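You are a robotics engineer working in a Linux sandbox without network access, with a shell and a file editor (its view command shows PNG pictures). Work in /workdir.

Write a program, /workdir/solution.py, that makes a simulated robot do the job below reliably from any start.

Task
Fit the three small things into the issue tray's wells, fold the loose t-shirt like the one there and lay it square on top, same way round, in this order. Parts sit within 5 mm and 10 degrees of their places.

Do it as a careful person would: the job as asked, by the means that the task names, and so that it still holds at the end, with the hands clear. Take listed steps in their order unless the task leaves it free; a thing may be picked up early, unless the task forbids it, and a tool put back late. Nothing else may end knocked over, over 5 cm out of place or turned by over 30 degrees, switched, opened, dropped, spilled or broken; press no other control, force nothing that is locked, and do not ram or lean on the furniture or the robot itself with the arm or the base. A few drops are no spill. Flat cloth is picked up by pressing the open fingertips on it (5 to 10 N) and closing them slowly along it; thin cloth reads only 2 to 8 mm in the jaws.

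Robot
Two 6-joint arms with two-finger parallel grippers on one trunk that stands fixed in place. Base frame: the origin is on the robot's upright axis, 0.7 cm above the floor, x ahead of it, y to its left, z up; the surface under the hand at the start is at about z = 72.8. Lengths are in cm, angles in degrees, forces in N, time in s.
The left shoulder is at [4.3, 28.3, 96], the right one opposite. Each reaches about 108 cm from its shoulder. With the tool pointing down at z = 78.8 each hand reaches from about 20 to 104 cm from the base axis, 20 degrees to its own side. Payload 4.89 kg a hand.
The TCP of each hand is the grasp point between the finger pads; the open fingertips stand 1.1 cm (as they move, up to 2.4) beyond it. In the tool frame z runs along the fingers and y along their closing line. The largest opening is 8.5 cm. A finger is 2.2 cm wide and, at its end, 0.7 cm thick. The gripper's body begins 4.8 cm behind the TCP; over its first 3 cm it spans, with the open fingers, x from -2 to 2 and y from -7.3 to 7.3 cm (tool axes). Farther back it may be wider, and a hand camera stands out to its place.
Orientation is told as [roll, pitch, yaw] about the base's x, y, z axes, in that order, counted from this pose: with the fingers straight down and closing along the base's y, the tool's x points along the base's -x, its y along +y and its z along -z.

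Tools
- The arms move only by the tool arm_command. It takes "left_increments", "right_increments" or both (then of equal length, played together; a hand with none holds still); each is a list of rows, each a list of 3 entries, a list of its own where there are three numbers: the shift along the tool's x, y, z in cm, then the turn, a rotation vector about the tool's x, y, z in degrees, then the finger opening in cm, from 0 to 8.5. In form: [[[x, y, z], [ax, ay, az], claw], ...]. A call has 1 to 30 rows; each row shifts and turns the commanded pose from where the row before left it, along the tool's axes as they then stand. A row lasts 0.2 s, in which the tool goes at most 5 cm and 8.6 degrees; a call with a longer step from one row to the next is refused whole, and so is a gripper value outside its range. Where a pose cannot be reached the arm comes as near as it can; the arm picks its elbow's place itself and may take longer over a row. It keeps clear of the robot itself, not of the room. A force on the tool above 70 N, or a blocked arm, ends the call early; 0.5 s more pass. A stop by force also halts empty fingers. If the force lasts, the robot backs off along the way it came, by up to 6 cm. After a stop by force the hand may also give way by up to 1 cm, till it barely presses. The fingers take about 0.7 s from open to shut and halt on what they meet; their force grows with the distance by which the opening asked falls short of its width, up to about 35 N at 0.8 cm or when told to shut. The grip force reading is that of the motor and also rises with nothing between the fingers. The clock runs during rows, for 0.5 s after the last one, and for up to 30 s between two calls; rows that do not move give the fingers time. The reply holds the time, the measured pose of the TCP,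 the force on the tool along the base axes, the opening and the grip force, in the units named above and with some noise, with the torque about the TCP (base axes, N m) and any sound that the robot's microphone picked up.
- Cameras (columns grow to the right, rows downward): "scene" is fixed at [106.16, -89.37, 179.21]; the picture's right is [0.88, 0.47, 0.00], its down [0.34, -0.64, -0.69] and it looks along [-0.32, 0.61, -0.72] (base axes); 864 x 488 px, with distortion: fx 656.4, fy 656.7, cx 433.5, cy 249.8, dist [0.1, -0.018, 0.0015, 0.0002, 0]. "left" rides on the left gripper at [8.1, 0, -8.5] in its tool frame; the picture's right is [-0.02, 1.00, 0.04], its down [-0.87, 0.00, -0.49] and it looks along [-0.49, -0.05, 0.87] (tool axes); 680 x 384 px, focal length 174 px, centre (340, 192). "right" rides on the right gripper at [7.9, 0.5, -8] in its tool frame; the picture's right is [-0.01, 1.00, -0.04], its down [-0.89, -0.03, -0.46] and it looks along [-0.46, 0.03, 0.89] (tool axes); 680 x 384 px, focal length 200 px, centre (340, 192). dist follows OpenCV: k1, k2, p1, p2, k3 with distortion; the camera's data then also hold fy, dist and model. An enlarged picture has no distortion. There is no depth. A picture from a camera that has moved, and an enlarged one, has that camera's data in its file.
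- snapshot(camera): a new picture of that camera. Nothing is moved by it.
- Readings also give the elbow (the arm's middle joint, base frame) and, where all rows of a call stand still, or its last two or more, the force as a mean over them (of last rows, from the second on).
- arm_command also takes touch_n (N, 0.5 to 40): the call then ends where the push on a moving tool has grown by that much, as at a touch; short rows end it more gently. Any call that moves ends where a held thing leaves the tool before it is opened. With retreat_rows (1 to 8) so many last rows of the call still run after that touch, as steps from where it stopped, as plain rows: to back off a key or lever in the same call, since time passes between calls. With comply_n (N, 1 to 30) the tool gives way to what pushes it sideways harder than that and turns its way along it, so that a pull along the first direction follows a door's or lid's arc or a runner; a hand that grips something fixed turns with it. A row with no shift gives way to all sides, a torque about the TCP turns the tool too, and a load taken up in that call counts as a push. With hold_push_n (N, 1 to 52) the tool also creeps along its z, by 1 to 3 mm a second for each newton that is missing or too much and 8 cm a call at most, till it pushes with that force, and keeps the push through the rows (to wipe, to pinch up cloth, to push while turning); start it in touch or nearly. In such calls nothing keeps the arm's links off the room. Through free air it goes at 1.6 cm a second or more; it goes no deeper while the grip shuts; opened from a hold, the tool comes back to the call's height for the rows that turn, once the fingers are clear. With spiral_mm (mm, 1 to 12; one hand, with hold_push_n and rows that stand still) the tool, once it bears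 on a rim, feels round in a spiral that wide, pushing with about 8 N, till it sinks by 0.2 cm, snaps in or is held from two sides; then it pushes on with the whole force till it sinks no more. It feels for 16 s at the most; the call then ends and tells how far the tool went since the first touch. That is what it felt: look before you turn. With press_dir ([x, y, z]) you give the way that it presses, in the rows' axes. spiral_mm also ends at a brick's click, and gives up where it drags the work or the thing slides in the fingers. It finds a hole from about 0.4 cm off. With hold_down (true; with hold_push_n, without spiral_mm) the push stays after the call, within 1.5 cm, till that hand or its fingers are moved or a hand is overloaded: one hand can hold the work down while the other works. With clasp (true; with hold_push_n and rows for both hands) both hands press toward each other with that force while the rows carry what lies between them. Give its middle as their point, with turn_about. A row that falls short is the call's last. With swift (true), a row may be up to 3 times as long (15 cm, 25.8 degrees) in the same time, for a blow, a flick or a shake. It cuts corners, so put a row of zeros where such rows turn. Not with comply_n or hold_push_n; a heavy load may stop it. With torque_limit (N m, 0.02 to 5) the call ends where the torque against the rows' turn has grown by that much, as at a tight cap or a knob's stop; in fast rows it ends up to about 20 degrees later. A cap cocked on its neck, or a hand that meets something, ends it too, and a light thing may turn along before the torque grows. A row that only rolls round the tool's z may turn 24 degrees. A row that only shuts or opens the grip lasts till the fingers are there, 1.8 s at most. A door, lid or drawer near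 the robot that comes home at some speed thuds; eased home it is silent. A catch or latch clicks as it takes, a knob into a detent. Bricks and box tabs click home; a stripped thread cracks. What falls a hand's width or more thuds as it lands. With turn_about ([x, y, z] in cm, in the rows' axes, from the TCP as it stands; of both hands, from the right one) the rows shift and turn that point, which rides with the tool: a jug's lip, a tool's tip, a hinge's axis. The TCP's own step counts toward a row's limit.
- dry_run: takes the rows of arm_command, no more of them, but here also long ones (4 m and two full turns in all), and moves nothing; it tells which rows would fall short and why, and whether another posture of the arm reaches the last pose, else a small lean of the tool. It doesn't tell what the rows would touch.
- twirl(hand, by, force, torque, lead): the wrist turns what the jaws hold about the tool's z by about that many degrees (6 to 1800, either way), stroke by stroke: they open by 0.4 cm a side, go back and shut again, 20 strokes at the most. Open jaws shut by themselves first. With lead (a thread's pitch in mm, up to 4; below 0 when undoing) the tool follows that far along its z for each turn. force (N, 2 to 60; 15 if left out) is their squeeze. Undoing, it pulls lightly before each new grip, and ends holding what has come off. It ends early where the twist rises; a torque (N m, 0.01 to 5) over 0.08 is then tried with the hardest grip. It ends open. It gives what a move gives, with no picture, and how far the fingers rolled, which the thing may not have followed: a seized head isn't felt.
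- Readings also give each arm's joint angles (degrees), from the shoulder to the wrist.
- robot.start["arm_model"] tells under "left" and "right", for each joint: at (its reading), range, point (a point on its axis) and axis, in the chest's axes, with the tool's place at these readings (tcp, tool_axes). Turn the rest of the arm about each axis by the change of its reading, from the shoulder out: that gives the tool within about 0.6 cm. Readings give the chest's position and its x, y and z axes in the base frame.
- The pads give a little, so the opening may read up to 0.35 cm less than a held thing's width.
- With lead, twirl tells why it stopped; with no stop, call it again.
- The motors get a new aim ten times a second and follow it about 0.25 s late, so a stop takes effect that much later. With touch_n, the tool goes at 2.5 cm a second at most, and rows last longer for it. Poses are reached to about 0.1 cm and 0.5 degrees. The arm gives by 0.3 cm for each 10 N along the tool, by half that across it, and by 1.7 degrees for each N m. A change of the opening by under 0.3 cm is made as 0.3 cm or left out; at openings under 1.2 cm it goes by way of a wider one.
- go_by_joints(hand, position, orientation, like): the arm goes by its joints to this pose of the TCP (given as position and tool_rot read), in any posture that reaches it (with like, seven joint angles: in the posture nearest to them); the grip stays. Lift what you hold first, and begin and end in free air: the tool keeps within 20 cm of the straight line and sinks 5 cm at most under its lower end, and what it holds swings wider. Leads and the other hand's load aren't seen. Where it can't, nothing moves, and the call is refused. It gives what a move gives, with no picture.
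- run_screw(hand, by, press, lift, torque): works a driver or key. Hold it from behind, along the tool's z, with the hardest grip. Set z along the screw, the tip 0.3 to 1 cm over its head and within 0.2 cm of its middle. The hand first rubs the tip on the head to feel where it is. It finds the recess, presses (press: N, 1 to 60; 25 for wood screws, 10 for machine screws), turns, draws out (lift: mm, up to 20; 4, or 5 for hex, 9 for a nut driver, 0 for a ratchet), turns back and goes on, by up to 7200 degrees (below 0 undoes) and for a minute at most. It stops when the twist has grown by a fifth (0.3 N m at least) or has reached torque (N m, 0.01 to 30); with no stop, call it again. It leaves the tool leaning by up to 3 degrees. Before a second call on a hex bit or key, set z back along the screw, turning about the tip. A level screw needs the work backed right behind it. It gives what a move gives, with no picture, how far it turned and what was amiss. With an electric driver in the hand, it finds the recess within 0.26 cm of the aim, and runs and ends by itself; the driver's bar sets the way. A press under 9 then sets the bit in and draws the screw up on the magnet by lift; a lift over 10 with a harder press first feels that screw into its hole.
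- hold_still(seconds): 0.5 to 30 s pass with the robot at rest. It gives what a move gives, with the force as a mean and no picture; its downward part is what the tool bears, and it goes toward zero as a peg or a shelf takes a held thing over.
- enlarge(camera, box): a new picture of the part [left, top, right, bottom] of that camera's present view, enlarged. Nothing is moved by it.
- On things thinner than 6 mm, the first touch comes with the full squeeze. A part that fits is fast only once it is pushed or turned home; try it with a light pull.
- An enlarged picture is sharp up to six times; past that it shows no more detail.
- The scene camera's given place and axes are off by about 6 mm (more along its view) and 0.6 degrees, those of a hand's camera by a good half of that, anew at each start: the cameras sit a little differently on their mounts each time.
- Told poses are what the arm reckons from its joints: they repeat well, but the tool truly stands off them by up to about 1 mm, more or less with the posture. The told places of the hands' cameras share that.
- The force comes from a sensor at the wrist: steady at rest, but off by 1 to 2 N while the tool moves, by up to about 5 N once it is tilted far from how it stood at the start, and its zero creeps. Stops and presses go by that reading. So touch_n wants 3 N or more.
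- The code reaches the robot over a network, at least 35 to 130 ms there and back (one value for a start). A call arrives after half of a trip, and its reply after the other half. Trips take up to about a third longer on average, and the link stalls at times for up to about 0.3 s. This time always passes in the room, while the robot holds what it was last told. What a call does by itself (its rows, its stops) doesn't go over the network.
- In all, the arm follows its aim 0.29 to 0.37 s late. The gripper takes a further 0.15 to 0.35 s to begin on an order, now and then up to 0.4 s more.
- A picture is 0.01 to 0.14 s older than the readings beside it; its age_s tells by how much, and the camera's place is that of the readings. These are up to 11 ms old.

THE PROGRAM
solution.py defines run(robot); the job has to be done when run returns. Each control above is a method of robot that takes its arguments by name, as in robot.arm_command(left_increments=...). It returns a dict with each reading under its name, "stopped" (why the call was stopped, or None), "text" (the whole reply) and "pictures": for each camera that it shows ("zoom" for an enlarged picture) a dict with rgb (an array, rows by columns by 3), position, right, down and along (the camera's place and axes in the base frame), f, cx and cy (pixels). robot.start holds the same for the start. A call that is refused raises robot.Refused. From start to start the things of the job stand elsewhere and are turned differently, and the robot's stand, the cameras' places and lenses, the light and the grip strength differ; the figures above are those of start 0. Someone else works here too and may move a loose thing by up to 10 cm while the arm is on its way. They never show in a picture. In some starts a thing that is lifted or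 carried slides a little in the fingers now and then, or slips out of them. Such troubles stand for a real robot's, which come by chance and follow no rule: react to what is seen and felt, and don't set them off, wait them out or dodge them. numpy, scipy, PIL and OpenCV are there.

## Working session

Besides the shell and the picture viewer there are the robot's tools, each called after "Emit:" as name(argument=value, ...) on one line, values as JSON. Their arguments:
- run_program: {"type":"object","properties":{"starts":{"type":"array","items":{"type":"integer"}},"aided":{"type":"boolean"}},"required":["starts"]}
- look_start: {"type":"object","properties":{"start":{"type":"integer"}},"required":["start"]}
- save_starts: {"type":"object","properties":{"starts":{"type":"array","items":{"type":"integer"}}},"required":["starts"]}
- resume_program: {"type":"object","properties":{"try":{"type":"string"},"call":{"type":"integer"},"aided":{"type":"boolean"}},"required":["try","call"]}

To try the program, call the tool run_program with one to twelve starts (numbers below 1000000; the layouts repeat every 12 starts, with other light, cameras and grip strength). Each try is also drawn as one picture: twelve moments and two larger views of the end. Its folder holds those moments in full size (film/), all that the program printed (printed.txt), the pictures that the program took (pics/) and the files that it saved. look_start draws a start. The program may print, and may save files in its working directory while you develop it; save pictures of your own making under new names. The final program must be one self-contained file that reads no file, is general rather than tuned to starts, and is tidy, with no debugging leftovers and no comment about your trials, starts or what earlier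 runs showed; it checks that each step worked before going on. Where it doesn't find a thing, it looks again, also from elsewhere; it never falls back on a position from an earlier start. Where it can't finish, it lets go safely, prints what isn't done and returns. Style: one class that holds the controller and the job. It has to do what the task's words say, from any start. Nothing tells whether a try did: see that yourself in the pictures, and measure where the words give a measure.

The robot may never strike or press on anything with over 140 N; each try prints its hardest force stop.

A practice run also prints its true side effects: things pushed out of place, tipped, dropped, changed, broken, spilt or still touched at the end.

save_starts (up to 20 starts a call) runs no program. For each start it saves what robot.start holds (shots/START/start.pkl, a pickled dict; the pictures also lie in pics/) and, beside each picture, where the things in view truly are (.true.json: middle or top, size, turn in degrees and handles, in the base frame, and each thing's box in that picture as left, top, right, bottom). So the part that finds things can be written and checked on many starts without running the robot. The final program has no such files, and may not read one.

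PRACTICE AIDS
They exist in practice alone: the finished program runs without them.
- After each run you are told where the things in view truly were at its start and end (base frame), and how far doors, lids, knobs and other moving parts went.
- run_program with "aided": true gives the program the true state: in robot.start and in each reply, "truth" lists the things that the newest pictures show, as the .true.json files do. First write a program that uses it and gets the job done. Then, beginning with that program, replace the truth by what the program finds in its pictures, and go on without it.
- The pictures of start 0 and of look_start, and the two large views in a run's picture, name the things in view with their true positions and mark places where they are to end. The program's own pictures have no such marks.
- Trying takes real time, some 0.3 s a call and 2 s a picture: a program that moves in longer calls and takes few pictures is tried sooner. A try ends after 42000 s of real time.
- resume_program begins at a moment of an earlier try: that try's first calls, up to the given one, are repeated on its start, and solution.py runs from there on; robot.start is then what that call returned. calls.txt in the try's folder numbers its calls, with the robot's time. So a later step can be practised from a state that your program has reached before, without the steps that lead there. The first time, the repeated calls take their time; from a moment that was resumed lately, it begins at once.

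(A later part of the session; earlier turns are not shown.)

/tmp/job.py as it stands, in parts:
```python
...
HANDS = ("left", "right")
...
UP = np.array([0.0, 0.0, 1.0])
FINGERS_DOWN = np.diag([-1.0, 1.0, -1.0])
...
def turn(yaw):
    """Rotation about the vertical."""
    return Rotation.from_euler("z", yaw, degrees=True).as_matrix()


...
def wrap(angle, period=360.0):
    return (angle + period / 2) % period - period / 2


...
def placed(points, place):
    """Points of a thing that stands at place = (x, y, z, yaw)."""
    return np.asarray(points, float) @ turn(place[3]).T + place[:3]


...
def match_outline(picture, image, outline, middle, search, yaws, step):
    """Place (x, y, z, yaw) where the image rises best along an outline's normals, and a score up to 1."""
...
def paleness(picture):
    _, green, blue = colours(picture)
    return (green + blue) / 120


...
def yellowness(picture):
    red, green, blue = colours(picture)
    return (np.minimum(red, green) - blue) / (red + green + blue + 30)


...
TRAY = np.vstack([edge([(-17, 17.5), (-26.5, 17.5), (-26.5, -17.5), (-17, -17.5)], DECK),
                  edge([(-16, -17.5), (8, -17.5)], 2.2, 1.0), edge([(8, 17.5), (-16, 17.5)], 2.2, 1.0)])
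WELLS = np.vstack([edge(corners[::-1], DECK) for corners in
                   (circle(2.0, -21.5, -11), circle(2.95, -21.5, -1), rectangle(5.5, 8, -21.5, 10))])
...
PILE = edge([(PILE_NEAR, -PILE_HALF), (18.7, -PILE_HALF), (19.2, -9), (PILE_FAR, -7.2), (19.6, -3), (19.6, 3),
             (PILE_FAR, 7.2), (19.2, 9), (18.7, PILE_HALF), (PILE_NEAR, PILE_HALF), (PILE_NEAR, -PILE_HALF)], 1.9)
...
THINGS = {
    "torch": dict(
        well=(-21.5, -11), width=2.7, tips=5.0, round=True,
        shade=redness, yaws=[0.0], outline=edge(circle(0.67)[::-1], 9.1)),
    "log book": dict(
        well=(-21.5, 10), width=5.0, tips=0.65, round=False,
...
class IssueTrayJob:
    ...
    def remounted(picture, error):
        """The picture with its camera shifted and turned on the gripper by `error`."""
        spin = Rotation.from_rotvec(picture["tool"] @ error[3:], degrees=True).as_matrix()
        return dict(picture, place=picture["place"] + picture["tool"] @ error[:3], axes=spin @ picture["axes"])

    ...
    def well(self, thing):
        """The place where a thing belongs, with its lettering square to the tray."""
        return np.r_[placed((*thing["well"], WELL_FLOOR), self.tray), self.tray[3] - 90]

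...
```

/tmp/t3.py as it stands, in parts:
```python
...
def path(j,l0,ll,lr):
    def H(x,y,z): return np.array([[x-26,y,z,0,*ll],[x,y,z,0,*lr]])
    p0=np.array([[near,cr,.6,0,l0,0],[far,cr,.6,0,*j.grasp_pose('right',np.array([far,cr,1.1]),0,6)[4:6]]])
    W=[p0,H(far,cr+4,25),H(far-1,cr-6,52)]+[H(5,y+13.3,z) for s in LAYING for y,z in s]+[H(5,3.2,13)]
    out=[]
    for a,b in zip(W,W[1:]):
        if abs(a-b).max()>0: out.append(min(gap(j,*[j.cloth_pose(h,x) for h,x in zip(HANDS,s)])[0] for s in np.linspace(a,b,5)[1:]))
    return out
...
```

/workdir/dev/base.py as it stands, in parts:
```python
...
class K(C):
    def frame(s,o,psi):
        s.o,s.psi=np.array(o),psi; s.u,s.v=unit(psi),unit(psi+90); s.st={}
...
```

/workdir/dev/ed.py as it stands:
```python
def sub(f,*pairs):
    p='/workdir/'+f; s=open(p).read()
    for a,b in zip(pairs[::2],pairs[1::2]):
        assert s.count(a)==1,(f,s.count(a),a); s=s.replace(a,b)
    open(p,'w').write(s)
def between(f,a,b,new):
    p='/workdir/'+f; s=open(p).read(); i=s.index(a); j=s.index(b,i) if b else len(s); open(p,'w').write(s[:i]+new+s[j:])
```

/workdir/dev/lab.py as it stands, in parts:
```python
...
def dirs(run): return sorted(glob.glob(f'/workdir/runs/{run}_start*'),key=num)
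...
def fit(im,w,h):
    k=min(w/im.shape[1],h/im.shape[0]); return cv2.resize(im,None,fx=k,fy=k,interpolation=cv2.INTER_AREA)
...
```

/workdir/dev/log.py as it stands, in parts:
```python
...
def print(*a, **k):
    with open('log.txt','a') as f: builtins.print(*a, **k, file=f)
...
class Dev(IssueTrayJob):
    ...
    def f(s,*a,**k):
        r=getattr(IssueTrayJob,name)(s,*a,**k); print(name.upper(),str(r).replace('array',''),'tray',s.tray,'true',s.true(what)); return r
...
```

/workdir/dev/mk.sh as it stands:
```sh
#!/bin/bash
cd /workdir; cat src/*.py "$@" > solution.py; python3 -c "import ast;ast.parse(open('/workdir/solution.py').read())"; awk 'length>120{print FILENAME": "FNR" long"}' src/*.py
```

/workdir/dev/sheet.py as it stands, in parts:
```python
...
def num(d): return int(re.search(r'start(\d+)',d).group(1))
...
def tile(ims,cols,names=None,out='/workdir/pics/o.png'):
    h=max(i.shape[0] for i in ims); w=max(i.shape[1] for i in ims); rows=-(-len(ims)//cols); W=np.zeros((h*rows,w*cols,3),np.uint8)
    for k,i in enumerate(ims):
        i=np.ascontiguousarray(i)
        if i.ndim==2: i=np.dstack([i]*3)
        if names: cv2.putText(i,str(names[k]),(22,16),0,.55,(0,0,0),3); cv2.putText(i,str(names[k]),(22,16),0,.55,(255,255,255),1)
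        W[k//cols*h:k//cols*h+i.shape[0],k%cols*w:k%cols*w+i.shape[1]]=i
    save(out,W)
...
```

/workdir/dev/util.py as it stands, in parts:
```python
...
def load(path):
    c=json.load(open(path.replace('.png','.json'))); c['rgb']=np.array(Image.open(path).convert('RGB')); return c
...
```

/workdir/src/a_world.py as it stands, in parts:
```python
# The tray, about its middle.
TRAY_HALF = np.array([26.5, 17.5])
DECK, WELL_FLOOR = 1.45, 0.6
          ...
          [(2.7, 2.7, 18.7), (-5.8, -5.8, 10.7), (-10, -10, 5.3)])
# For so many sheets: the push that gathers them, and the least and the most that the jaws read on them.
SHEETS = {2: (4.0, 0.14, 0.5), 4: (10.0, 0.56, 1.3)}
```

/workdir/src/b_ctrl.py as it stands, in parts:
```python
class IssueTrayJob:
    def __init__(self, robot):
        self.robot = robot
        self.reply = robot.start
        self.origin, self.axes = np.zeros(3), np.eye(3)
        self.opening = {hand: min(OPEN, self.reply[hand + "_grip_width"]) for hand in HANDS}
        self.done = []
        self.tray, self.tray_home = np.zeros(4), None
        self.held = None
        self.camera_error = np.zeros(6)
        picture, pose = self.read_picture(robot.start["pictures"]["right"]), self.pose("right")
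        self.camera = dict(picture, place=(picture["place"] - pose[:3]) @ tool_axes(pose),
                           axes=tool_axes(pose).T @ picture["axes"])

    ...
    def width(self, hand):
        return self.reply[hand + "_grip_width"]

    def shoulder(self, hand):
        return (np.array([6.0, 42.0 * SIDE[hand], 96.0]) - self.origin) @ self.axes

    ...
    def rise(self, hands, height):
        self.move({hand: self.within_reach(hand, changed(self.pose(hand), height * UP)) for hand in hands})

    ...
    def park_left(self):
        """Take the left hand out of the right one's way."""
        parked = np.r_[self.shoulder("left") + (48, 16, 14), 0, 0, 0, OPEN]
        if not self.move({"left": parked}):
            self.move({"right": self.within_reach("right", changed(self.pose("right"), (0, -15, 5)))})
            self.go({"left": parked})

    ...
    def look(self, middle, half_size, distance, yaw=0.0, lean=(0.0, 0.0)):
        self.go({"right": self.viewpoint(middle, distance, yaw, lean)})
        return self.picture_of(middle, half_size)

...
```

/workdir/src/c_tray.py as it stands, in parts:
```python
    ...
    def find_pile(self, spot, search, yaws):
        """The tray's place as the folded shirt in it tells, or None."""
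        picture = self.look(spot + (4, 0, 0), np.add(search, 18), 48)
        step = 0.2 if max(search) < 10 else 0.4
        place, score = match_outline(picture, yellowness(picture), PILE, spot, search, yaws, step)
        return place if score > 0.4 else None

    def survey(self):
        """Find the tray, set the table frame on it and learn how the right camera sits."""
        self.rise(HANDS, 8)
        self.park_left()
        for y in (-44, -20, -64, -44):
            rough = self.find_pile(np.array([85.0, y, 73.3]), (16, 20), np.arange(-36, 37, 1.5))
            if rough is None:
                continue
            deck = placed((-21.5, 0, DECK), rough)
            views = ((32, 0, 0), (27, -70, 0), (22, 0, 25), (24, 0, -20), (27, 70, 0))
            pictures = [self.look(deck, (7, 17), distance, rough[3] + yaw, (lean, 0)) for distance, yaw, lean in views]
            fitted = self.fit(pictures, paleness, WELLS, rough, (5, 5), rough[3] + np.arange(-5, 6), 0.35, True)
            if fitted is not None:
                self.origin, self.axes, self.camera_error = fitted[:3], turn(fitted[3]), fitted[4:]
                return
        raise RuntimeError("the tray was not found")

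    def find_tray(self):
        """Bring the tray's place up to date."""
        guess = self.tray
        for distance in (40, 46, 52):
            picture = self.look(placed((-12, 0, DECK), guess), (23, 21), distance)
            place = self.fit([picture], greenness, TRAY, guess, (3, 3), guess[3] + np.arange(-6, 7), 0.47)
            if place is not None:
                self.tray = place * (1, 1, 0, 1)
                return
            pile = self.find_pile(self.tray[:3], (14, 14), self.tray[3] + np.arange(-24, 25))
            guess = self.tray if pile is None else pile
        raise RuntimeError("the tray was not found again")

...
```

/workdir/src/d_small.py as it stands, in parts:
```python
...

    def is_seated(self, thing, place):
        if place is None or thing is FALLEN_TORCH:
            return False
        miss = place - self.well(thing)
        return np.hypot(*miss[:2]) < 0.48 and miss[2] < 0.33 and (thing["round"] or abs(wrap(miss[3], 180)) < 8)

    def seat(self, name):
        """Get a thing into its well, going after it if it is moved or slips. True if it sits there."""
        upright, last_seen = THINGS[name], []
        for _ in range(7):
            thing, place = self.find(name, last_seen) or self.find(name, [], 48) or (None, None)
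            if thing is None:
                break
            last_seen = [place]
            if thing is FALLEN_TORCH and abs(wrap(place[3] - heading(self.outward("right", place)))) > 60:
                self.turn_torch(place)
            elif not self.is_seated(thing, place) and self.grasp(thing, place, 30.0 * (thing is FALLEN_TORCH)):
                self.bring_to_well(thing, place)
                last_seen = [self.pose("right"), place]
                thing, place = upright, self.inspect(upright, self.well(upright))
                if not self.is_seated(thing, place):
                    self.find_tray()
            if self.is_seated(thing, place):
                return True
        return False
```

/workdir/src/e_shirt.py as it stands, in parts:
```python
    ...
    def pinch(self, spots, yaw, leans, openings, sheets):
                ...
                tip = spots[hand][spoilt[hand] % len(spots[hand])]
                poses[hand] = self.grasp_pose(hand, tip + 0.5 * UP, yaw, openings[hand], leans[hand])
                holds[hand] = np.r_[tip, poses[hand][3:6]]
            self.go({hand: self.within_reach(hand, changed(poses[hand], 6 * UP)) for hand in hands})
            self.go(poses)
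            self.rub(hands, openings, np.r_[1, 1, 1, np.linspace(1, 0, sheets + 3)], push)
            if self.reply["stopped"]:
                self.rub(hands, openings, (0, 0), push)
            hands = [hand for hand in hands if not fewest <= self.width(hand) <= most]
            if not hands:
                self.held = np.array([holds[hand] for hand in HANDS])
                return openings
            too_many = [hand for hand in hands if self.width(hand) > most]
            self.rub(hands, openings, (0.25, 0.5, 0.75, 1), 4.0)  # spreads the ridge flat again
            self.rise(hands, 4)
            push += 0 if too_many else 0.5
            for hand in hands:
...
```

View /workdir/pics/o.png

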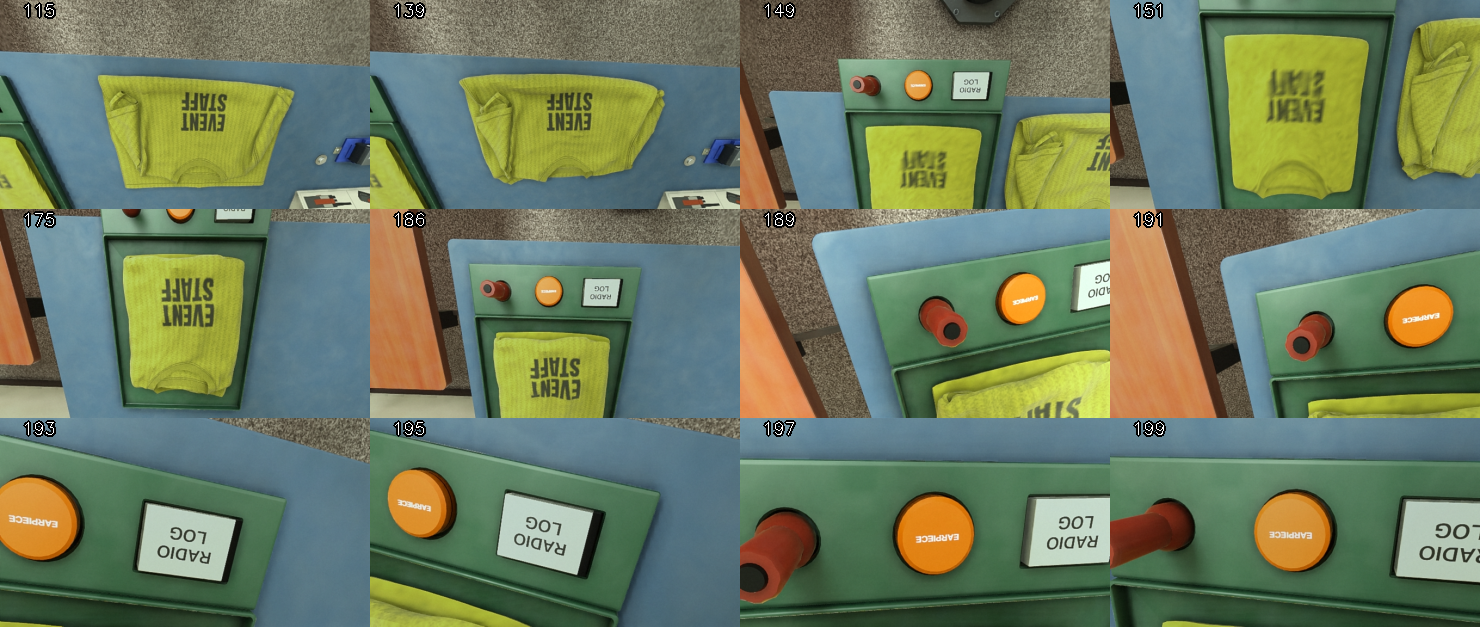

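```bash
cd /workdir; cat > dev/chk.py <<'E'
import sys; sys.path.insert(0,'/workdir/dev')
from lab import *
import json, sheet
from multiprocessing import Pool
def one(d):
    n=num(d); fs=sorted(glob.glob(d+'/pics/*_zoom.png')); j=IssueTrayJob.__new__(IssueTrayJob)
    c0=json.load(open(d+'/pics/000_right.json')); mount=FINGERS_DOWN.T@np.array([c0['right'],c0['down'],c0['along']]).T
    def pic(f,o=np.zeros(3),R=np.eye(3),e=np.zeros(6)):
        c=json.load(open(f[:-3]+'json')); A=R.T@np.array([c['right'],c['down'],c['along']]).T
        return j.remounted(dict(rgb=np.array(Image.open(f).convert('RGB')),f=c['f'],centre=np.array([c['cx'],c['cy']])-.5,place=(np.array(c['position'])-o)@R,axes=A,tool=A@mount.T),e)
    o,psi=sheet.frame(n); r=j.fit([pic(f) for f in fs[1:6]],paleness,WELLS,np.r_[o[:2],73.3,psi],(5,5),psi+np.arange(-5,6),.35,True)
    P=[pic(f,r[:3],turn(r[3]),r[4:]) for f in fs[-7:]]
    t=j.fit(P[:1],greenness,TRAY,np.zeros(4),(3,3),np.arange(-6,7),.47); j.tray=np.zeros(4) if t is None else t*(1,1,0,1)
    out=f'{n} dz {r[2]-o[2]:.2f} tray {t}'
    for k,(name,th) in enumerate(THINGS.items()):
        p=j.fit(P[1+2*k:3+2*k],th['shade'],th['outline'],j.well(th),(3,3),th['yaws'],.55); out+=f' | {None if p is None else (p-j.well(th))[:3]}'
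    return out
if __name__=='__main__': print(*map(one,dirs(sys.argv[1])),sep='\n')
E
python3 dev/chk.py 031; python3 dev/chk.py 030;  python3 dev/chk.py 023
```

```text
120 dz -0.02 tray [ 0.03 -0.12 -0.44 -0.13] | [-0.02 -0.13  0.04] | [ 0.04 -0.01  0.11] | [ 0.03 -0.07  0.11]
121 dz -0.03 tray [ 0.01  0.15 -0.1  -0.01] | [0.   0.13 0.03] | [-0.12  0.16  0.14] | [-0.08  0.06  0.11]
122 dz 0.07 tray [-0.02  0.17 -0.13  0.  ] | [-0.07 -0.02 -0.14] | [ 0.08 -0.04 -0.06] | [-0.1  -0.13 -0.05]
123 dz 0.03 tray [-0.    0.08 -0.05 -0.11] | [ 0.19 -0.02  0.03] | [-0.31  0.01  0.05] | [ 0.06 -0.11  0.12]
124 dz -0.11 tray [ 0.14  0.25 -0.38  0.02] | [-0.07  0.11  0.16] | [-0.37 -0.12  0.07] | [-0.04  0.08  0.12]
125 dz -0.00 tray [ 0.09  0.06 -0.12 -0.2 ] | [-0.06 -0.04  0.03] | [-0.05 -0.07 -0.  ] | [-0.02 -0.07 -0.03]
126 dz 0.05 tray [-0.05  0.08 -0.44 -0.3 ] | [-0.19  0.08  0.  ] | [-0.35  0.15 -0.1 ] | [-0.24  0.14 -0.1 ]
127 dz -0.05 tray [-0.02 -0.02 -0.14 -0.08] | [-0.14  0.09  0.12] | [-0.22  0.06  0.21] | [-0.1   0.05  0.17]
128 dz -0.01 tray [-0.    0.08 -0.32 -0.18] | [ 0.01 -0.04 -0.14] | [-0.24 -0.32  0.14] | [-0.   -0.28  0.07]
129 dz 0.15 tray [ 0.06 -0.06 -0.39  0.08] | [-0.19  0.19 -0.12] | [ 0.04  0.02 -0.17] | [-0.12  0.09 -0.2 ]
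130 dz 0.02 tray [ 0.09  0.03 -0.48  0.09] | [-0.06 -0.   -0.09] | [-0.06  0.12 -0.06] | [-0.01  0.17 -0.15]
131 dz -0.05 tray [-0.12  0.01 -0.22 -0.22] | [ 0.05 -0.09 -0.03] | [-0.1  -0.06  0.11] | [-0.08 -0.04  0.01]
84 dz 0.12 tray [ 0.03  0.56 -0.42  0.59] | [ 0.32 -0.27 -0.21] | [-0.31 -0.24 -0.02] | [ 0.05 -0.31 -0.03]
85 dz -0.13 tray [ 0.11 -0.05 -0.33  0.19] | [-0.07  0.16 -0.01] | [-0.12  0.08  0.14] | [-0.08  0.07  0.1 ]
89 dz -0.02 tray [-0.18 -0.16  0.01 -0.24] | [-0.05 -0.   -0.14] | [-0.04  0.06  0.05] | [0.01 0.02 0.09]
91 dz -0.09 tray [0.09 0.08 0.04 0.04] | [0.01 0.34 0.16] | [-0.28  0.35  0.13] | [0.08 0.12 0.12]
93 dz -0.05 tray [ 0.14  0.05 -0.13  0.14] | [-0.11  0.09 -0.13] | [-0.13  0.07  0.13] | [ 0.03 -0.02 -0.16]
108 dz 0.13 tray [ 0.07  0.13 -0.19  0.21] | [ 0.05 -0.12  0.02] | [-0.08 -0.04 -0.04] | [-0.04 -0.19 -0.06]
109 dz -0.00 tray [-0.05 -0.12 -0.2   0.04] | [-0.03 -0.11 -0.01] | [-0.12  0.03  0.09] | [ 0.04 -0.15  0.09]
111 dz -0.01 tray [ 0.06  0.04 -0.15 -0.1 ] | [-0.04  0.06  0.01] | [-0.05  0.02  0.07] | [-0.1   0.11  0.07]
113 dz -0.06 tray [ 0.11 -0.02 -0.11 -0.03] | [-0.06 -0.07  0.04] | [-0.03  0.04  0.09] | [-0.1  -0.06  0.11]
114 dz 0.12 tray [-0.09  0.02 -0.28 -0.33] | [-0.07 -0.19 -0.1 ] | [-0.18 -0.13 -0.1 ] | [-0.17 -0.07 -0.11]
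115 dz -0.07 tray [-0.11  0.02 -0.19 -0.02] | [-0.07 -0.01  0.13] | [-0.17  0.01  0.19] | [-0.07  0.07  0.2 ]
118 dz 0.13 tray [ 0.2   0.05 -0.35  0.19] | [-0.01 -0.15 -0.02] | [-0.02 -0.13 -0.03] | [-0.   -0.14 -0.09]Traceback (most recent call last):
  File "/workdir/dev/chk.py", line 18, in <module>
    if __name__=='__main__': print(*map(one,dirs(sys.argv[1])),sep='\n')
                             ~~~~~^^^^^^^^^^^^^^^^^^^^^^^^^^^^^^^^^^^^^^
  File "/workdir/dev/chk.py", line 12, in one
    P=[pic(f,r[:3],turn(r[3]),r[4:]) for f in fs[-7:]]
             ~^^^^
TypeError: 'NoneType' object is not subscriptable
```

```bash
cd /workdir; python3 - <<'E'
import sys; sys.path.insert(0,'/workdir/dev')
from ed import sub
sub('dev/chk.py',"    P=[pic(f,r[:3]","    if r is None: return f'{n} nofit '+str([round(float(match_outline(pic(f),paleness(pic(f)),WELLS,np.r_[o[:2],73.3],(5,5),psi+np.arange(-5,6),.12)[1]),2) for f in fs[:12]])\n    P=[pic(f,r[:3]")
E
python3 dev/chk.py 031
```

```text
2400 dz 0.13 tray None | [ 0.04 -0.02 -0.19] | [-0.02 -0.01  0.07] | [ 0.04 -0.04 -0.01]
2401 nofit [0.56, 0.56, 0.53, 0.49, 0.35, 0.47, 0.2, 0.24, 0.2, 0.12, 0.59, 0.38]
2402 dz 0.07 tray [-0.14 -0.15 -0.2  -0.29] | [ 0.03  0.01 -0.04] | [ 0.01 -0.07 -0.02] | [-0.01 -0.06 -0.02]
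2403 dz -0.09 tray [ 0.1   0.17 -0.2  -0.05] | [ 0.02 -0.22  0.03] | [-0.05 -0.12  0.13] | [-0.05 -0.13  0.11]
2404 dz 0.11 tray [ 0.07  0.27 -0.5   0.1 ] | [ 0.07 -0.14 -0.27] | [-0.13 -0.06 -0.11] | [-0.17 -0.19 -0.1 ]
2405 dz -0.01 tray [-0.11 -0.12 -0.08 -0.38] | [ 0.02  0.13 -0.01] | [-0.04  0.09  0.03] | [-0.02  0.03  0.03]
2406 dz 0.02 tray [ 0.15  0.22 -0.19  0.29] | [ 0.04  0.16 -0.06] | [-0.22  0.03  0.01] | [-0.14  0.13  0.03]
2407 dz -0.24 tray [ 0.09 -0.26  0.1  -0.05] | [-0.13  0.29  0.12] | [-0.32  0.3   0.33] | [-0.27  0.24  0.26]
2408 dz -0.02 tray [ 0.05 -0.17 -0.16 -0.2 ] | [-0.25 -0.05 -0.02] | [ 0.04 -0.01 -0.06] | [-0.07  0.09 -0.02]
2409 dz 0.03 tray [-0.04  0.06 -0.17 -0.27] | [-0.07  0.08 -0.13] | [ 0.07 -0.07 -0.04] | [-0.03  0.01 -0.03]
2410 dz 0.13 tray [-0.13  0.21 -0.33 -0.03] | [-0.04 -0.19 -0.16] | [ 0.26 -0.26 -0.1 ] | [ 0.04 -0.12 -0.14]
2411 dz -0.06 tray [ 0.13 -0.04 -0.14 -0.02] | [-0.13 -0.05  0.06] | [-0.09 -0.05  0.18] | [-0.03  0.05  0.2 ]
```

```bash
cd /workdir; cat > /tmp/s.py <<'E'
import sys; sys.path.insert(0,'/workdir/dev')
from lab import *
from fin import pic
R=[]
for run in ('015','016','017','018','019','023','030','031'):
  for d in dirs(run):
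    fs=sorted(glob.glob(d+'/pics/*_zoom.png'))[:6]
    if len(fs)<6: continue
    P=[pic(f,num(d)) for f in fs]
    s=[float(match_outline(P[0],yellowness(P[0]),PILE,np.zeros(3),(5,5),np.arange(-3,4,1.5),.4)[1])]+[float(match_outline(p,paleness(p),WELLS,np.zeros(3),(2,2),np.arange(-2,3),.12)[1]) for p in P[1:]]
    R.append((min(s[1:]),d,s,fs))
R.sort(); print(len(R)); S=np.array([r[2] for r in R]); print(S.min(0),np.median(S,0))
for r in R[:8]: print(r[1][-14:],np.array(r[2]))
tile([fit(np.array(Image.open(r[3][1+np.argmin(r[2][1:])]).convert('RGB')),500,300) for r in R[:6]],3,[r[1][-14:] for r in R[:6]])
D={}
for run in ('017','018','019','023','030'):
  for d in dirs(run):
    Z={}
    for l in open(d+'/log.txt'):
        m=re.match(r'INSPECT (\w+).*?\[(.*?)\] true \[(.*?)\]',l)
        if m and 'fallen' not in l: Z.setdefault(m[1],[]).append((float(m[2].split()[2]),float(m[3].split()[2]),float(m[3].split()[0])))
    for k,v in Z.items():
        for a in v[1:]:
            if abs(a[1]-v[0][1]-.6)<.11 and abs(a[2]+21.5)<1: D.setdefault(k,[]).append((a[0]-.6,a[0]-.6-v[0][0],a[0]-.6-v[0][0]/2,v[0][0]))
for k,v in D.items(): v=np.array(v); print(k,len(v),v.mean(0),v.std(0).round(3).tolist(),v.max(0))
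E
python3 /tmp/s.py
```

```text
96
[0.67 0.76 0.7  0.7  0.51 0.7 ] [0.76 0.9  0.88 0.88 0.87 0.87]
ns/015_start16 [0.79 0.81 0.7  0.81 0.51 0.73]
s/030_start125 [0.79 0.76 0.76 0.76 0.63 0.7 ]
/031_start2404 [0.77 0.81 0.75 0.74 0.66 0.8 ]
s/023_start115 [0.72 0.79 0.76 0.71 0.68 0.72]
s/019_start115 [0.72 0.78 0.77 0.71 0.69 0.72]
/031_start2408 [0.75 0.81 0.8  0.7  0.69 0.74]
s/023_start113 [0.76 0.86 0.85 0.71 0.84 0.81]
s/030_start129 [0.78 0.84 0.81 0.72 0.77 0.77]
torch 84 [-0.01  0.01 -0.   -0.02] [0.096, 0.084, 0.075, 0.101] [0.22 0.22 0.15 0.26]
log 84 [ 0.03 -0.02  0.    0.05] [0.099, 0.076, 0.065, 0.12] [0.24 0.21 0.17 0.32]
earpiece 84 [ 0.02  0.06  0.04 -0.04] [0.109, 0.066, 0.07, 0.114] [0.21 0.28 0.18 0.18]
```

View /workdir/pics/o.png

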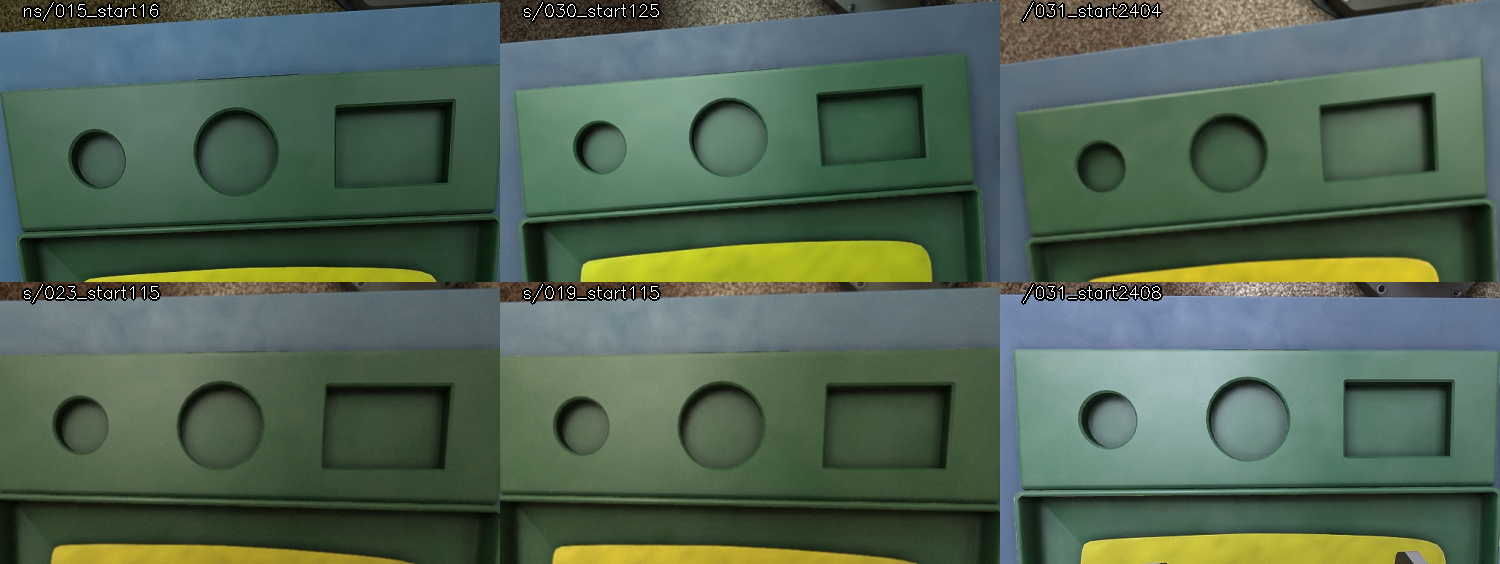

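```bash
cd /workdir; python3 - <<'E'
import sys; sys.path.insert(0,'/workdir/dev')
from ed import sub,between
between('src/c_tray.py','    def survey(self):','    def find_tray(self):','''    def find_wells(self, rough):
        """The tray's place and the camera's error, from several close views of the empty wells, or None."""
        deck, yaws = placed((-21.5, 0, DECK), rough), rough[3] + np.arange(-5, 6)
        views = ((32, 0, 0), (27, -70, 0), (22, 0, 25), (24, 0, -20), (27, 70, 0))
        pictures = [self.look(deck, (7, 17), distance, rough[3] + yaw, (lean, 0)) for distance, yaw, lean in views]

        def agreement(guess):
            return sum(match_outline(picture, paleness(picture), WELLS, guess, (5, 5), yaws, 0.2)[1]
                       for picture in pictures[2:4])

        guess = max((rough[:3] + height * UP for height in np.arange(-2.5, 2.6, 0.5)), key=agreement)
        return self.fit(pictures, paleness, WELLS, guess, (5, 5), yaws, 0.35, calibrate=True)

    def survey(self):
        """Find the tray, set the table frame on it and learn how the right camera sits."""
        self.rise(HANDS, 8)
        self.park_left()
        for spot in TRAY_SEARCH:
            rough = self.find_pile(spot, (16, 20), np.arange(-36, 37, 1.5))
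            fitted = None if rough is None else self.find_wells(rough)
            if fitted is not None:
                self.origin, self.axes, self.camera_error = fitted[:3], turn(fitted[3]), fitted[4:]
                return
        raise RuntimeError("the tray was not found")

''')
sub('src/a_world.py','# The tray, about its middle.\n','''# Where on the table to look for the tray (base frame).
TRAY_SEARCH = np.array([(85, y, 73.3) for y in (-44, -20, -64, -44)])

# The tray, about its middle.
''','''# For so many sheets: the push that gathers them, and the least and the most that the jaws read on them.
SHEETS = {2: (4.0, 0.14, 0.5), 4: (10.0, 0.56, 1.3)}''','''# For so many sheets: the push that gathers them, and the least and the most that the jaws may read on them.
# The right hand drags the shirt straight, so it needs the fuller hold on the shoulder.
SHEETS = {2: (4.0, {"left": 0.15, "right": 0.24}, 0.5), 4: (10.0, {"left": 0.56, "right": 0.56}, 1.3)}''')
sub('src/e_shirt.py','hands = [hand for hand in hands if not fewest <= self.width(hand) <= most]','hands = [hand for hand in HANDS if not fewest[hand] <= self.width(hand) <= most]')
sub('src/b_ctrl.py','        self.done = []\n','        self.done = []\n        self.table_heights = [0.0]  # as the camera tells them from things that stand there\n')
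sub('src/d_small.py','''        miss = place - self.well(thing)
        return np.hypot(*miss[:2]) < 0.48 and miss[2] < 0.33 and (thing["round"] or abs(wrap(miss[3], 180)) < 8)''','''        miss = place - self.well(thing)
        on_floor = miss[2] - np.mean(self.table_heights) < 0.3
        return on_floor and np.hypot(*miss[:2]) < 0.6 and (thing["round"] or abs(wrap(miss[3], 180)) < 8)''',
'''    def is_seated(self, thing, place):
''','''    def is_seated(self, thing, place):
        """Whether a thing stands on the floor of its well, whose walls then keep it within 3 mm."""
''',
'''                break
            last_seen = [place]
''','''                break
            if not last_seen and abs(place[2]) < 0.5:
                self.table_heights.append(place[2])
            last_seen = [place]
''')
E
cat > /tmp/s.py <<'E'
import sys,time; sys.path.insert(0,'/workdir/dev')
from lab import *
import json,sheet
R=[]
for run in ('015','023','030','031'):
  for d in dirs(run):
    n=num(d); fs=sorted(glob.glob(d+'/pics/*_zoom.png'))[:6]; j=IssueTrayJob.__new__(IssueTrayJob)
    c0=json.load(open(d+'/pics/000_right.json')); mount=FINGERS_DOWN.T@np.array([c0['right'],c0['down'],c0['along']]).T
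    def pic(f):
        c=json.load(open(f[:-3]+'json')); A=np.array([c['right'],c['down'],c['along']]).T
        return dict(rgb=np.array(Image.open(f).convert('RGB')),f=c['f'],centre=np.array([c['cx'],c['cy']])-.5,place=np.array(c['position']),axes=A,tool=A@mount.T)
    o,psi=sheet.frame(n)
    for z in (73.3,o[2]+(1.8 if n%2 else -1.8)):
        it=iter(map(pic,fs)); j.look=lambda *a,**k:next(it); t=time.process_time()
        rough=j.find_pile(np.array([85,-44,z]),(16,20),np.arange(-36,37,1.5)); r=None if rough is None else j.find_wells(rough)
        if r is None: print('FAIL',d,z-o[2],rough); continue
        R.append(np.r_[r[:3]-o,r[3]-psi,time.process_time()-t])
R=np.array(R); print(len(R)); 
for k in (0,1): print(R[k::2].mean(0),R[k::2].std(0),abs(R[k::2]).max(0))
E
python3 /tmp/s.py
```

```text
96
[-0.06 -0.05  0.02 -0.05  1.72] [0.06 0.09 0.09 0.2  0.19] [0.2  0.29 0.2  0.58 2.09]
[-0.06 -0.04  0.02 -0.03  1.7 ] [0.06 0.09 0.1  0.21 0.17] [0.21 0.3  0.27 0.62 2.02]
```

```bash
cd /workdir; dev/mk.sh; python3 dev/fake2.py 5; python3 dev/fake2.py 0 "[(.35,.16),(3,3),(.35,.36),(.35,.4),(.65,.65)]"; md5sum solution.py; cp solution.py dev/v034.py
```

```text
Not done: the torch is not in its well; the log book is not in its well; the earpiece case is not in its well; the t-shirt is not folded neatly onto the pile
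5 t 508.8
(4.9, 'cam', 'elbow', [-23.0, 11.0, 49.0])
Not done: the torch is not in its well; the log book is not in its well; the earpiece case is not in its well; the t-shirt is not folded neatly onto the pile; the tray is not back in its place
0 t 532.0
(7.3, 'w3', 'cam', [-23.0, 44.0, 55.0])
bb812c70bf547dcf87746e0192d937f2  solution.py
```

Emit:
run_program(starts=[36000,36001,36002,36003,36004,36005,36006,36007,36008,36009,36010,36011])

```text
start 36000: the program ran to its end; ended at 239 s after 142 calls; force stops 0; side effects: none; picture: runs/034_start36000/film.png
truly, at the start (base frame, cm): log book middle [69.2, 30.0, 73.7], turned -82.0 degrees; earpiece case middle [94.9, -23.9, 74.0], turned -130.0 degrees; torch middle [85.1, -25.2, 77.5], turned -109.0 degrees; yellow t-shirt middle [86.3, 11.0, 73.3], its own corners (two of the hem, then the upper outer ends) [[110.0, 36.6, 73.0], [105.1, -12.9, 73.0], [70.3, -24.4, 73.1], [103.9, 39.1, 73.1]], the middle of its top edge [98.7, 1.0, 73.4], 61% lying open; issue tray middle [85.1, -47.3, 73.9], turned -96.0 degrees; folded yellow t-shirt middle [89.7, -47.7, 74.2]
truly, at the end (base frame, cm): log book middle [64.7, -35.3, 74.3], turned -95.0 degrees; earpiece case middle [63.7, -46.3, 74.6], turned -94.0 degrees; torch middle [62.7, -56.1, 78.1], turned -108.0 degrees; yellow t-shirt middle [88.3, -47.1, 76.3], its own corners (two of the hem, then the upper outer ends) [[104.2, -49.1, 75.3], [104.1, -52.5, 75.3], [92.0, -41.1, 76.1], [93.6, -54.2, 75.4]], the middle of its top edge [105.0, -49.5, 77.2], 26% lying open; issue tray middle [85.2, -47.2, 73.9], turned -95.0 degrees; folded yellow t-shirt middle [89.8, -47.6, 74.1]
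The job is done.

start 36001: the program ran to its end; ended at 291 s after 158 calls; force stops 0; side effects: none; picture: runs/034_start36001/film.png
truly, at the start (base frame, cm): log book middle [65.4, 26.2, 75.1], turned -97.0 degrees; earpiece case middle [93.4, -15.5, 75.4], turned -85.0 degrees; torch middle [80.3, -20.1, 78.8], turned -106.0 degrees; yellow t-shirt middle [84.3, 16.3, 74.7], its own corners (two of the hem, then the upper outer ends) [[106.5, 43.3, 74.4], [104.5, -6.4, 74.4], [70.4, -19.9, 74.5], [100.2, 45.5, 74.5]], the middle of its top edge [97.3, 7.1, 74.8], 61% lying open; issue tray middle [86.6, -41.9, 75.3], turned -92.0 degrees; folded yellow t-shirt middle [91.2, -42.1, 75.5]
truly, at the end (base frame, cm): log book middle [65.2, -30.7, 75.7], turned -92.0 degrees; earpiece case middle [64.9, -41.8, 76.0], turned -93.0 degrees; torch middle [64.7, -51.8, 79.4], turned -106.0 degrees; yellow t-shirt middle [89.3, -42.0, 77.9], its own corners (two of the hem, then the upper outer ends) [[107.1, -38.4, 76.7], [105.2, -42.9, 76.7], [91.5, -34.8, 78.9], [94.4, -45.4, 76.6]], the middle of its top edge [105.5, -42.1, 77.6], 25% lying open; issue tray middle [86.5, -41.5, 75.3], turned -92.0 degrees; folded yellow t-shirt middle [91.2, -41.7, 75.5]
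The job is done.

start 36002: the program ran to its end; ended at 267 s after 156 calls; force stops 0; side effects: none; picture: runs/034_start36002/film.png
truly, at the start (base frame, cm): log book middle [66.8, 20.0, 74.4], turned -89.0 degrees; earpiece case middle [89.8, -24.7, 74.7], turned -105.0 degrees; torch middle [82.9, -30.4, 78.1], turned -94.0 degrees; yellow t-shirt middle [85.5, 6.4, 73.9], its own corners (two of the hem, then the upper outer ends) [[110.6, 30.7, 73.7], [103.0, -18.4, 73.7], [67.6, -28.0, 73.8], [104.7, 33.6, 73.8]], the middle of its top edge [97.4, -4.3, 74.1], 61% lying open; issue tray middle [81.1, -51.7, 74.6], turned -99.0 degrees; folded yellow t-shirt middle [85.7, -52.4, 74.8]
truly, at the end (base frame, cm): log book middle [61.2, -38.5, 75.0], turned -99.0 degrees; earpiece case middle [59.5, -49.4, 75.3], turned -98.0 degrees; torch middle [58.0, -59.2, 78.7], turned -95.0 degrees; yellow t-shirt middle [84.5, -52.0, 76.9], its own corners (two of the hem, then the upper outer ends) [[101.9, -53.5, 75.9], [99.8, -57.6, 75.9], [88.2, -45.2, 76.8], [88.6, -58.4, 75.9]], the middle of its top edge [101.0, -56.3, 77.1], 27% lying open; issue tray middle [81.0, -51.6, 74.6], turned -99.0 degrees; folded yellow t-shirt middle [85.6, -52.3, 74.8]
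The job is done.

start 36003: the program ran to its end; ended at 266 s after 147 calls; force stops 0; side effects: none; picture: runs/034_start36003/film.png
truly, at the start (base frame, cm): log book middle [70.0, 30.8, 74.4], turned -92.0 degrees; earpiece case middle [93.0, -20.7, 74.7], turned -58.0 degrees; torch middle [85.4, -22.4, 78.1], turned -106.0 degrees; yellow t-shirt middle [86.6, 10.9, 73.9], its own corners (two of the hem, then the upper outer ends) [[109.6, 37.2, 73.7], [106.1, -12.4, 73.7], [71.6, -24.8, 73.8], [103.4, 39.5, 73.8]], the middle of its top edge [99.3, 1.2, 74.1], 61% lying open; issue tray middle [87.0, -47.4, 74.6], turned -94.0 degrees
truly, at the end (base frame, cm): log book middle [66.2, -36.0, 75.0], turned -95.0 degrees; earpiece case middle [65.3, -47.0, 75.3], turned -97.0 degrees; torch middle [64.5, -57.0, 78.7], turned -107.0 degrees; yellow t-shirt middle [89.8, -48.2, 77.1], its own corners (two of the hem, then the upper outer ends) [[105.8, -49.5, 76.0], [104.7, -52.6, 76.0], [93.8, -41.8, 77.1], [94.5, -52.6, 75.9]], the middle of its top edge [106.9, -49.5, 77.5], 26% lying open; issue tray middle [86.8, -47.7, 74.6], turned -95.0 degrees; folded yellow t-shirt middle [91.4, -48.0, 74.8]; new speaker middle [80.2, 53.2, 74.1], turned -141.0 degrees
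The job is done.

start 36004: the program ran to its end; ended at 249 s after 142 calls; force stops 0; side effects: none; picture: runs/034_start36004/film.png
truly, at the start (base frame, cm): log book middle [65.4, 29.3, 73.5], turned -78.0 degrees; earpiece case middle [95.2, -19.6, 73.8], turned -79.0 degrees; torch middle [86.1, -20.9, 77.3], turned -125.0 degrees; yellow t-shirt middle [85.5, 14.5, 73.1], its own corners (two of the hem, then the upper outer ends) [[107.2, 41.9, 72.8], [106.1, -7.8, 72.8], [72.2, -21.9, 72.9], [100.9, 43.9, 72.9]], the middle of its top edge [98.6, 5.5, 73.2], 61% lying open; issue tray middle [88.7, -43.6, 73.7], turned -91.0 degrees
truly, at the end (base frame, cm): log book middle [67.4, -33.2, 74.1], turned -91.0 degrees; earpiece case middle [67.1, -44.3, 74.4], turned -92.0 degrees; torch middle [67.0, -54.2, 77.9], turned -124.0 degrees; yellow t-shirt middle [91.8, -43.7, 76.3], its own corners (two of the hem, then the upper outer ends) [[106.6, -45.3, 75.1], [107.1, -49.7, 75.1], [94.5, -37.2, 76.7], [98.4, -47.4, 75.1]], the middle of its top edge [109.0, -44.8, 75.7], 26% lying open; issue tray middle [88.6, -43.8, 73.7], turned -91.0 degrees; folded yellow t-shirt middle [93.3, -43.9, 73.9]
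The job is done.

start 36005: the program ran to its end; ended at 264 s after 147 calls; force stops 0; side effects: none; picture: runs/034_start36005/film.png
truly, at the start (base frame, cm): log book middle [65.9, 7.2, 74.6], turned -101.0 degrees; earpiece case middle [82.2, -30.7, 74.9], turned -97.0 degrees; torch middle [89.7, -25.3, 78.3], turned -100.0 degrees; yellow t-shirt middle [85.1, 3.6, 74.2], its own corners (two of the hem, then the upper outer ends) [[110.1, 28.0, 73.9], [102.6, -21.2, 73.9], [67.2, -30.8, 74.0], [104.1, 30.8, 74.0]], the middle of its top edge [97.0, -7.1, 74.3], 61% lying open
truly, at the end (base frame, cm): log book middle [60.9, -41.3, 75.2], turned -98.0 degrees; earpiece case middle [59.2, -52.1, 75.5], turned -99.0 degrees; torch middle [57.8, -62.0, 78.9], turned -99.0 degrees; yellow t-shirt middle [83.1, -55.3, 77.3], its own corners (two of the hem, then the upper outer ends) [[98.6, -59.1, 76.2], [97.8, -61.4, 76.2], [87.5, -49.1, 77.1], [87.6, -62.7, 76.0]], the middle of its top edge [99.5, -56.8, 77.5], 24% lying open; issue tray middle [80.7, -54.5, 74.8], turned -99.0 degrees; folded yellow t-shirt middle [85.3, -55.1, 75.0]
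The job is done.

start 36006: the program ran to its end; ended at 247 s after 142 calls; force stops 0; side effects: none; picture: runs/034_start36006/film.png
truly, at the start (base frame, cm): log book middle [66.4, 18.5, 73.7], turned -77.0 degrees; earpiece case middle [87.8, -23.5, 74.0], turned -66.0 degrees; torch middle [93.2, -14.6, 77.4], turned -78.0 degrees; yellow t-shirt middle [85.9, 11.2, 73.2], its own corners (two of the hem, then the upper outer ends) [[108.6, 37.7, 72.9], [105.7, -11.9, 72.9], [71.3, -24.8, 73.0], [102.4, 40.0, 73.0]], the middle of its top edge [98.7, 1.6, 73.4], 61% lying open; issue tray middle [87.0, -47.1, 73.9], turned -93.0 degrees
truly, at the end (base frame, cm): log book middle [66.0, -35.7, 74.3], turned -93.0 degrees; earpiece case middle [65.3, -46.7, 74.6], turned -92.0 degrees; torch middle [64.8, -56.7, 78.0], turned -78.0 degrees; yellow t-shirt middle [90.1, -47.0, 76.4], its own corners (two of the hem, then the upper outer ends) [[105.1, -48.7, 75.2], [106.2, -53.3, 75.2], [93.4, -40.7, 76.2], [96.4, -52.8, 75.2]], the middle of its top edge [107.1, -48.9, 76.7], 26% lying open; issue tray middle [86.9, -47.0, 73.9], turned -94.0 degrees; folded yellow t-shirt middle [91.5, -47.3, 74.1]
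The job is done.

start 36007: the program ran to its end; ended at 258 s after 151 calls; force stops 0; side effects: none; picture: runs/034_start36007/film.png
truly, at the start (base frame, cm): log book middle [69.7, 28.1, 75.2], turned -89.0 degrees; earpiece case middle [92.0, -15.0, 75.5], turned -90.0 degrees; torch middle [85.8, -22.8, 79.0], turned -71.0 degrees; yellow t-shirt middle [85.8, 12.8, 74.8], its own corners (two of the hem, then the upper outer ends) [[108.4, 39.4, 74.5], [105.6, -10.3, 74.5], [71.3, -23.2, 74.6], [102.2, 41.6, 74.6]], the middle of its top edge [98.6, 3.3, 74.9], 61% lying open; issue tray middle [87.0, -45.5, 75.4], turned -93.0 degrees
truly, at the end (base frame, cm): log book middle [66.0, -34.1, 75.8], turned -94.0 degrees; earpiece case middle [65.4, -45.2, 76.1], turned -91.0 degrees; torch middle [64.9, -55.1, 79.6], turned -71.0 degrees; yellow t-shirt middle [89.6, -45.1, 77.9], its own corners (two of the hem, then the upper outer ends) [[104.6, -47.0, 76.8], [105.2, -52.9, 76.8], [92.9, -38.9, 78.0], [95.0, -48.9, 77.1]], the middle of its top edge [106.6, -47.1, 77.6], 26% lying open; issue tray middle [86.9, -45.5, 75.4], turned -94.0 degrees; folded yellow t-shirt middle [91.5, -45.8, 75.6]
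The job is done.

start 36008: the program ran to its end; ended at 263 s after 147 calls; force stops 0; side effects: none; picture: runs/034_start36008/film.png
truly, at the start (base frame, cm): log book middle [66.2, 16.4, 74.5], turned -117.0 degrees; earpiece case middle [83.2, -26.8, 74.8], turned -80.0 degrees; torch middle [91.2, -20.8, 78.2], turned -84.0 degrees; yellow t-shirt middle [84.6, 6.1, 74.0], its own corners (two of the hem, then the upper outer ends) [[108.9, 31.3, 73.7], [102.9, -18.1, 73.7], [67.9, -28.9, 73.9], [102.8, 33.9, 73.9]], the middle of its top edge [96.8, -4.2, 74.2], 61% lying open; issue tray middle [82.2, -52.1, 74.7], turned -97.0 degrees
truly, at the end (base frame, cm): log book middle [61.9, -39.6, 75.1], turned -97.0 degrees; earpiece case middle [60.6, -50.6, 75.4], turned -97.0 degrees; torch middle [59.4, -60.4, 78.8], turned -84.0 degrees; yellow t-shirt middle [84.9, -53.2, 77.0], its own corners (two of the hem, then the upper outer ends) [[103.1, -53.9, 76.0], [101.3, -58.8, 76.1], [87.9, -46.3, 76.8], [88.3, -60.3, 76.0]], the middle of its top edge [101.1, -54.8, 77.4], 26% lying open; issue tray middle [82.1, -52.2, 74.7], turned -97.0 degrees; folded yellow t-shirt middle [86.7, -52.8, 74.9]
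The job is done.

start 36009: the program ran to its end; ended at 256 s after 151 calls; force stops 0; side effects: none; picture: runs/034_start36009/film.png
truly, at the start (base frame, cm): log book middle [69.5, 24.8, 74.1], turned -126.0 degrees; earpiece case middle [94.9, -26.3, 74.4], turned -85.0 degrees; torch middle [85.6, -25.4, 77.8], turned -62.0 degrees; yellow t-shirt middle [87.0, 9.9, 73.6], its own corners (two of the hem, then the upper outer ends) [[111.1, 35.2, 73.3], [105.4, -14.3, 73.3], [70.4, -25.2, 73.4], [105.0, 37.7, 73.4]], the middle of its top edge [99.2, -0.3, 73.8], 61% lying open; issue tray middle [84.8, -48.4, 74.3], turned -97.0 degrees; folded yellow t-shirt middle [89.4, -48.9, 74.5]
truly, at the end (base frame, cm): log book middle [64.5, -35.9, 74.7], turned -97.0 degrees; earpiece case middle [63.3, -46.7, 75.0], turned -96.0 degrees; torch middle [62.1, -56.7, 78.4], turned -63.0 degrees; yellow t-shirt middle [87.2, -49.0, 76.7], its own corners (two of the hem, then the upper outer ends) [[101.6, -51.8, 75.7], [102.9, -54.0, 75.7], [92.1, -42.4, 76.7], [91.3, -54.0, 75.6]], the middle of its top edge [104.1, -50.2, 75.7], 26% lying open; issue tray middle [84.8, -48.2, 74.3], turned -96.0 degrees; folded yellow t-shirt middle [89.4, -48.7, 74.5]
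The job is done.

start 36010: the program ran to its end; ended at 298 s after 156 calls; force stops 0; side effects: none; picture: runs/034_start36010/film.png
truly, at the start (base frame, cm): log book middle [67.1, 31.0, 73.8], turned -67.0 degrees; earpiece case middle [91.8, -23.4, 74.1], turned -97.0 degrees; torch middle [92.1, -15.6, 77.5], turned -111.0 degrees; yellow t-shirt middle [85.5, 12.1, 73.3], its own corners (two of the hem, then the upper outer ends) [[108.2, 38.7, 73.0], [105.2, -11.0, 73.0], [70.8, -23.7, 73.2], [102.0, 40.9, 73.2]], the middle of its top edge [98.3, 2.6, 73.5], 61% lying open; issue tray middle [86.4, -46.1, 74.0], turned -94.0 degrees; folded yellow t-shirt middle [91.0, -46.4, 74.2]
truly, at the end (base frame, cm): log book middle [65.5, -34.7, 74.4], turned -94.0 degrees; earpiece case middle [64.7, -45.8, 74.7], turned -91.0 degrees; torch middle [64.2, -55.8, 78.1], turned -112.0 degrees; yellow t-shirt middle [89.9, -47.0, 76.6], its own corners (two of the hem, then the upper outer ends) [[107.4, -41.2, 75.3], [105.2, -49.1, 75.3], [92.5, -39.6, 76.9], [94.6, -49.4, 75.3]], the middle of its top edge [106.5, -48.3, 77.5], 25% lying open; issue tray middle [86.4, -46.1, 74.0], turned -94.0 degrees; folded yellow t-shirt middle [91.0, -46.3, 74.2]
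The job is done.

start 36011: the program ran to its end; ended at 263 s after 151 calls; force stops 0; side effects: none; picture: runs/034_start36011/film.png
truly, at the start (base frame, cm): log book middle [63.8, 29.1, 74.6], turned -67.0 degrees; earpiece case middle [91.1, -9.7, 74.9], turned -97.0 degrees; torch middle [83.7, -13.3, 78.4], turned -67.0 degrees; yellow t-shirt middle [83.7, 21.4, 74.2], its own corners (two of the hem, then the upper outer ends) [[103.5, 50.2, 73.9], [105.7, 0.4, 73.9], [72.8, -15.8, 74.0], [97.1, 51.7, 74.0]], the middle of its top edge [97.4, 13.2, 74.3], 61% lying open; issue tray middle [90.7, -36.5, 74.8], turned -88.0 degrees; new speaker middle [81.3, 61.9, 74.4], turned -52.0 degrees; folded yellow t-shirt middle [95.3, -36.2, 75.1]
truly, at the end (base frame, cm): log book middle [68.7, -27.4, 75.2], turned -88.0 degrees; earpiece case middle [69.2, -38.4, 75.5], turned -87.0 degrees; torch middle [69.6, -48.2, 79.0], turned -67.0 degrees; yellow t-shirt middle [93.5, -36.3, 77.3], its own corners (two of the hem, then the upper outer ends) [[108.4, -37.0, 76.2], [108.5, -40.2, 76.2], [96.7, -29.1, 77.5], [99.4, -40.9, 76.3]], the middle of its top edge [110.5, -35.5, 76.6], 26% lying open; issue tray middle [90.8, -36.5, 74.8], turned -88.0 degrees; folded yellow t-shirt middle [95.4, -36.2, 75.0]
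The job is done.
```

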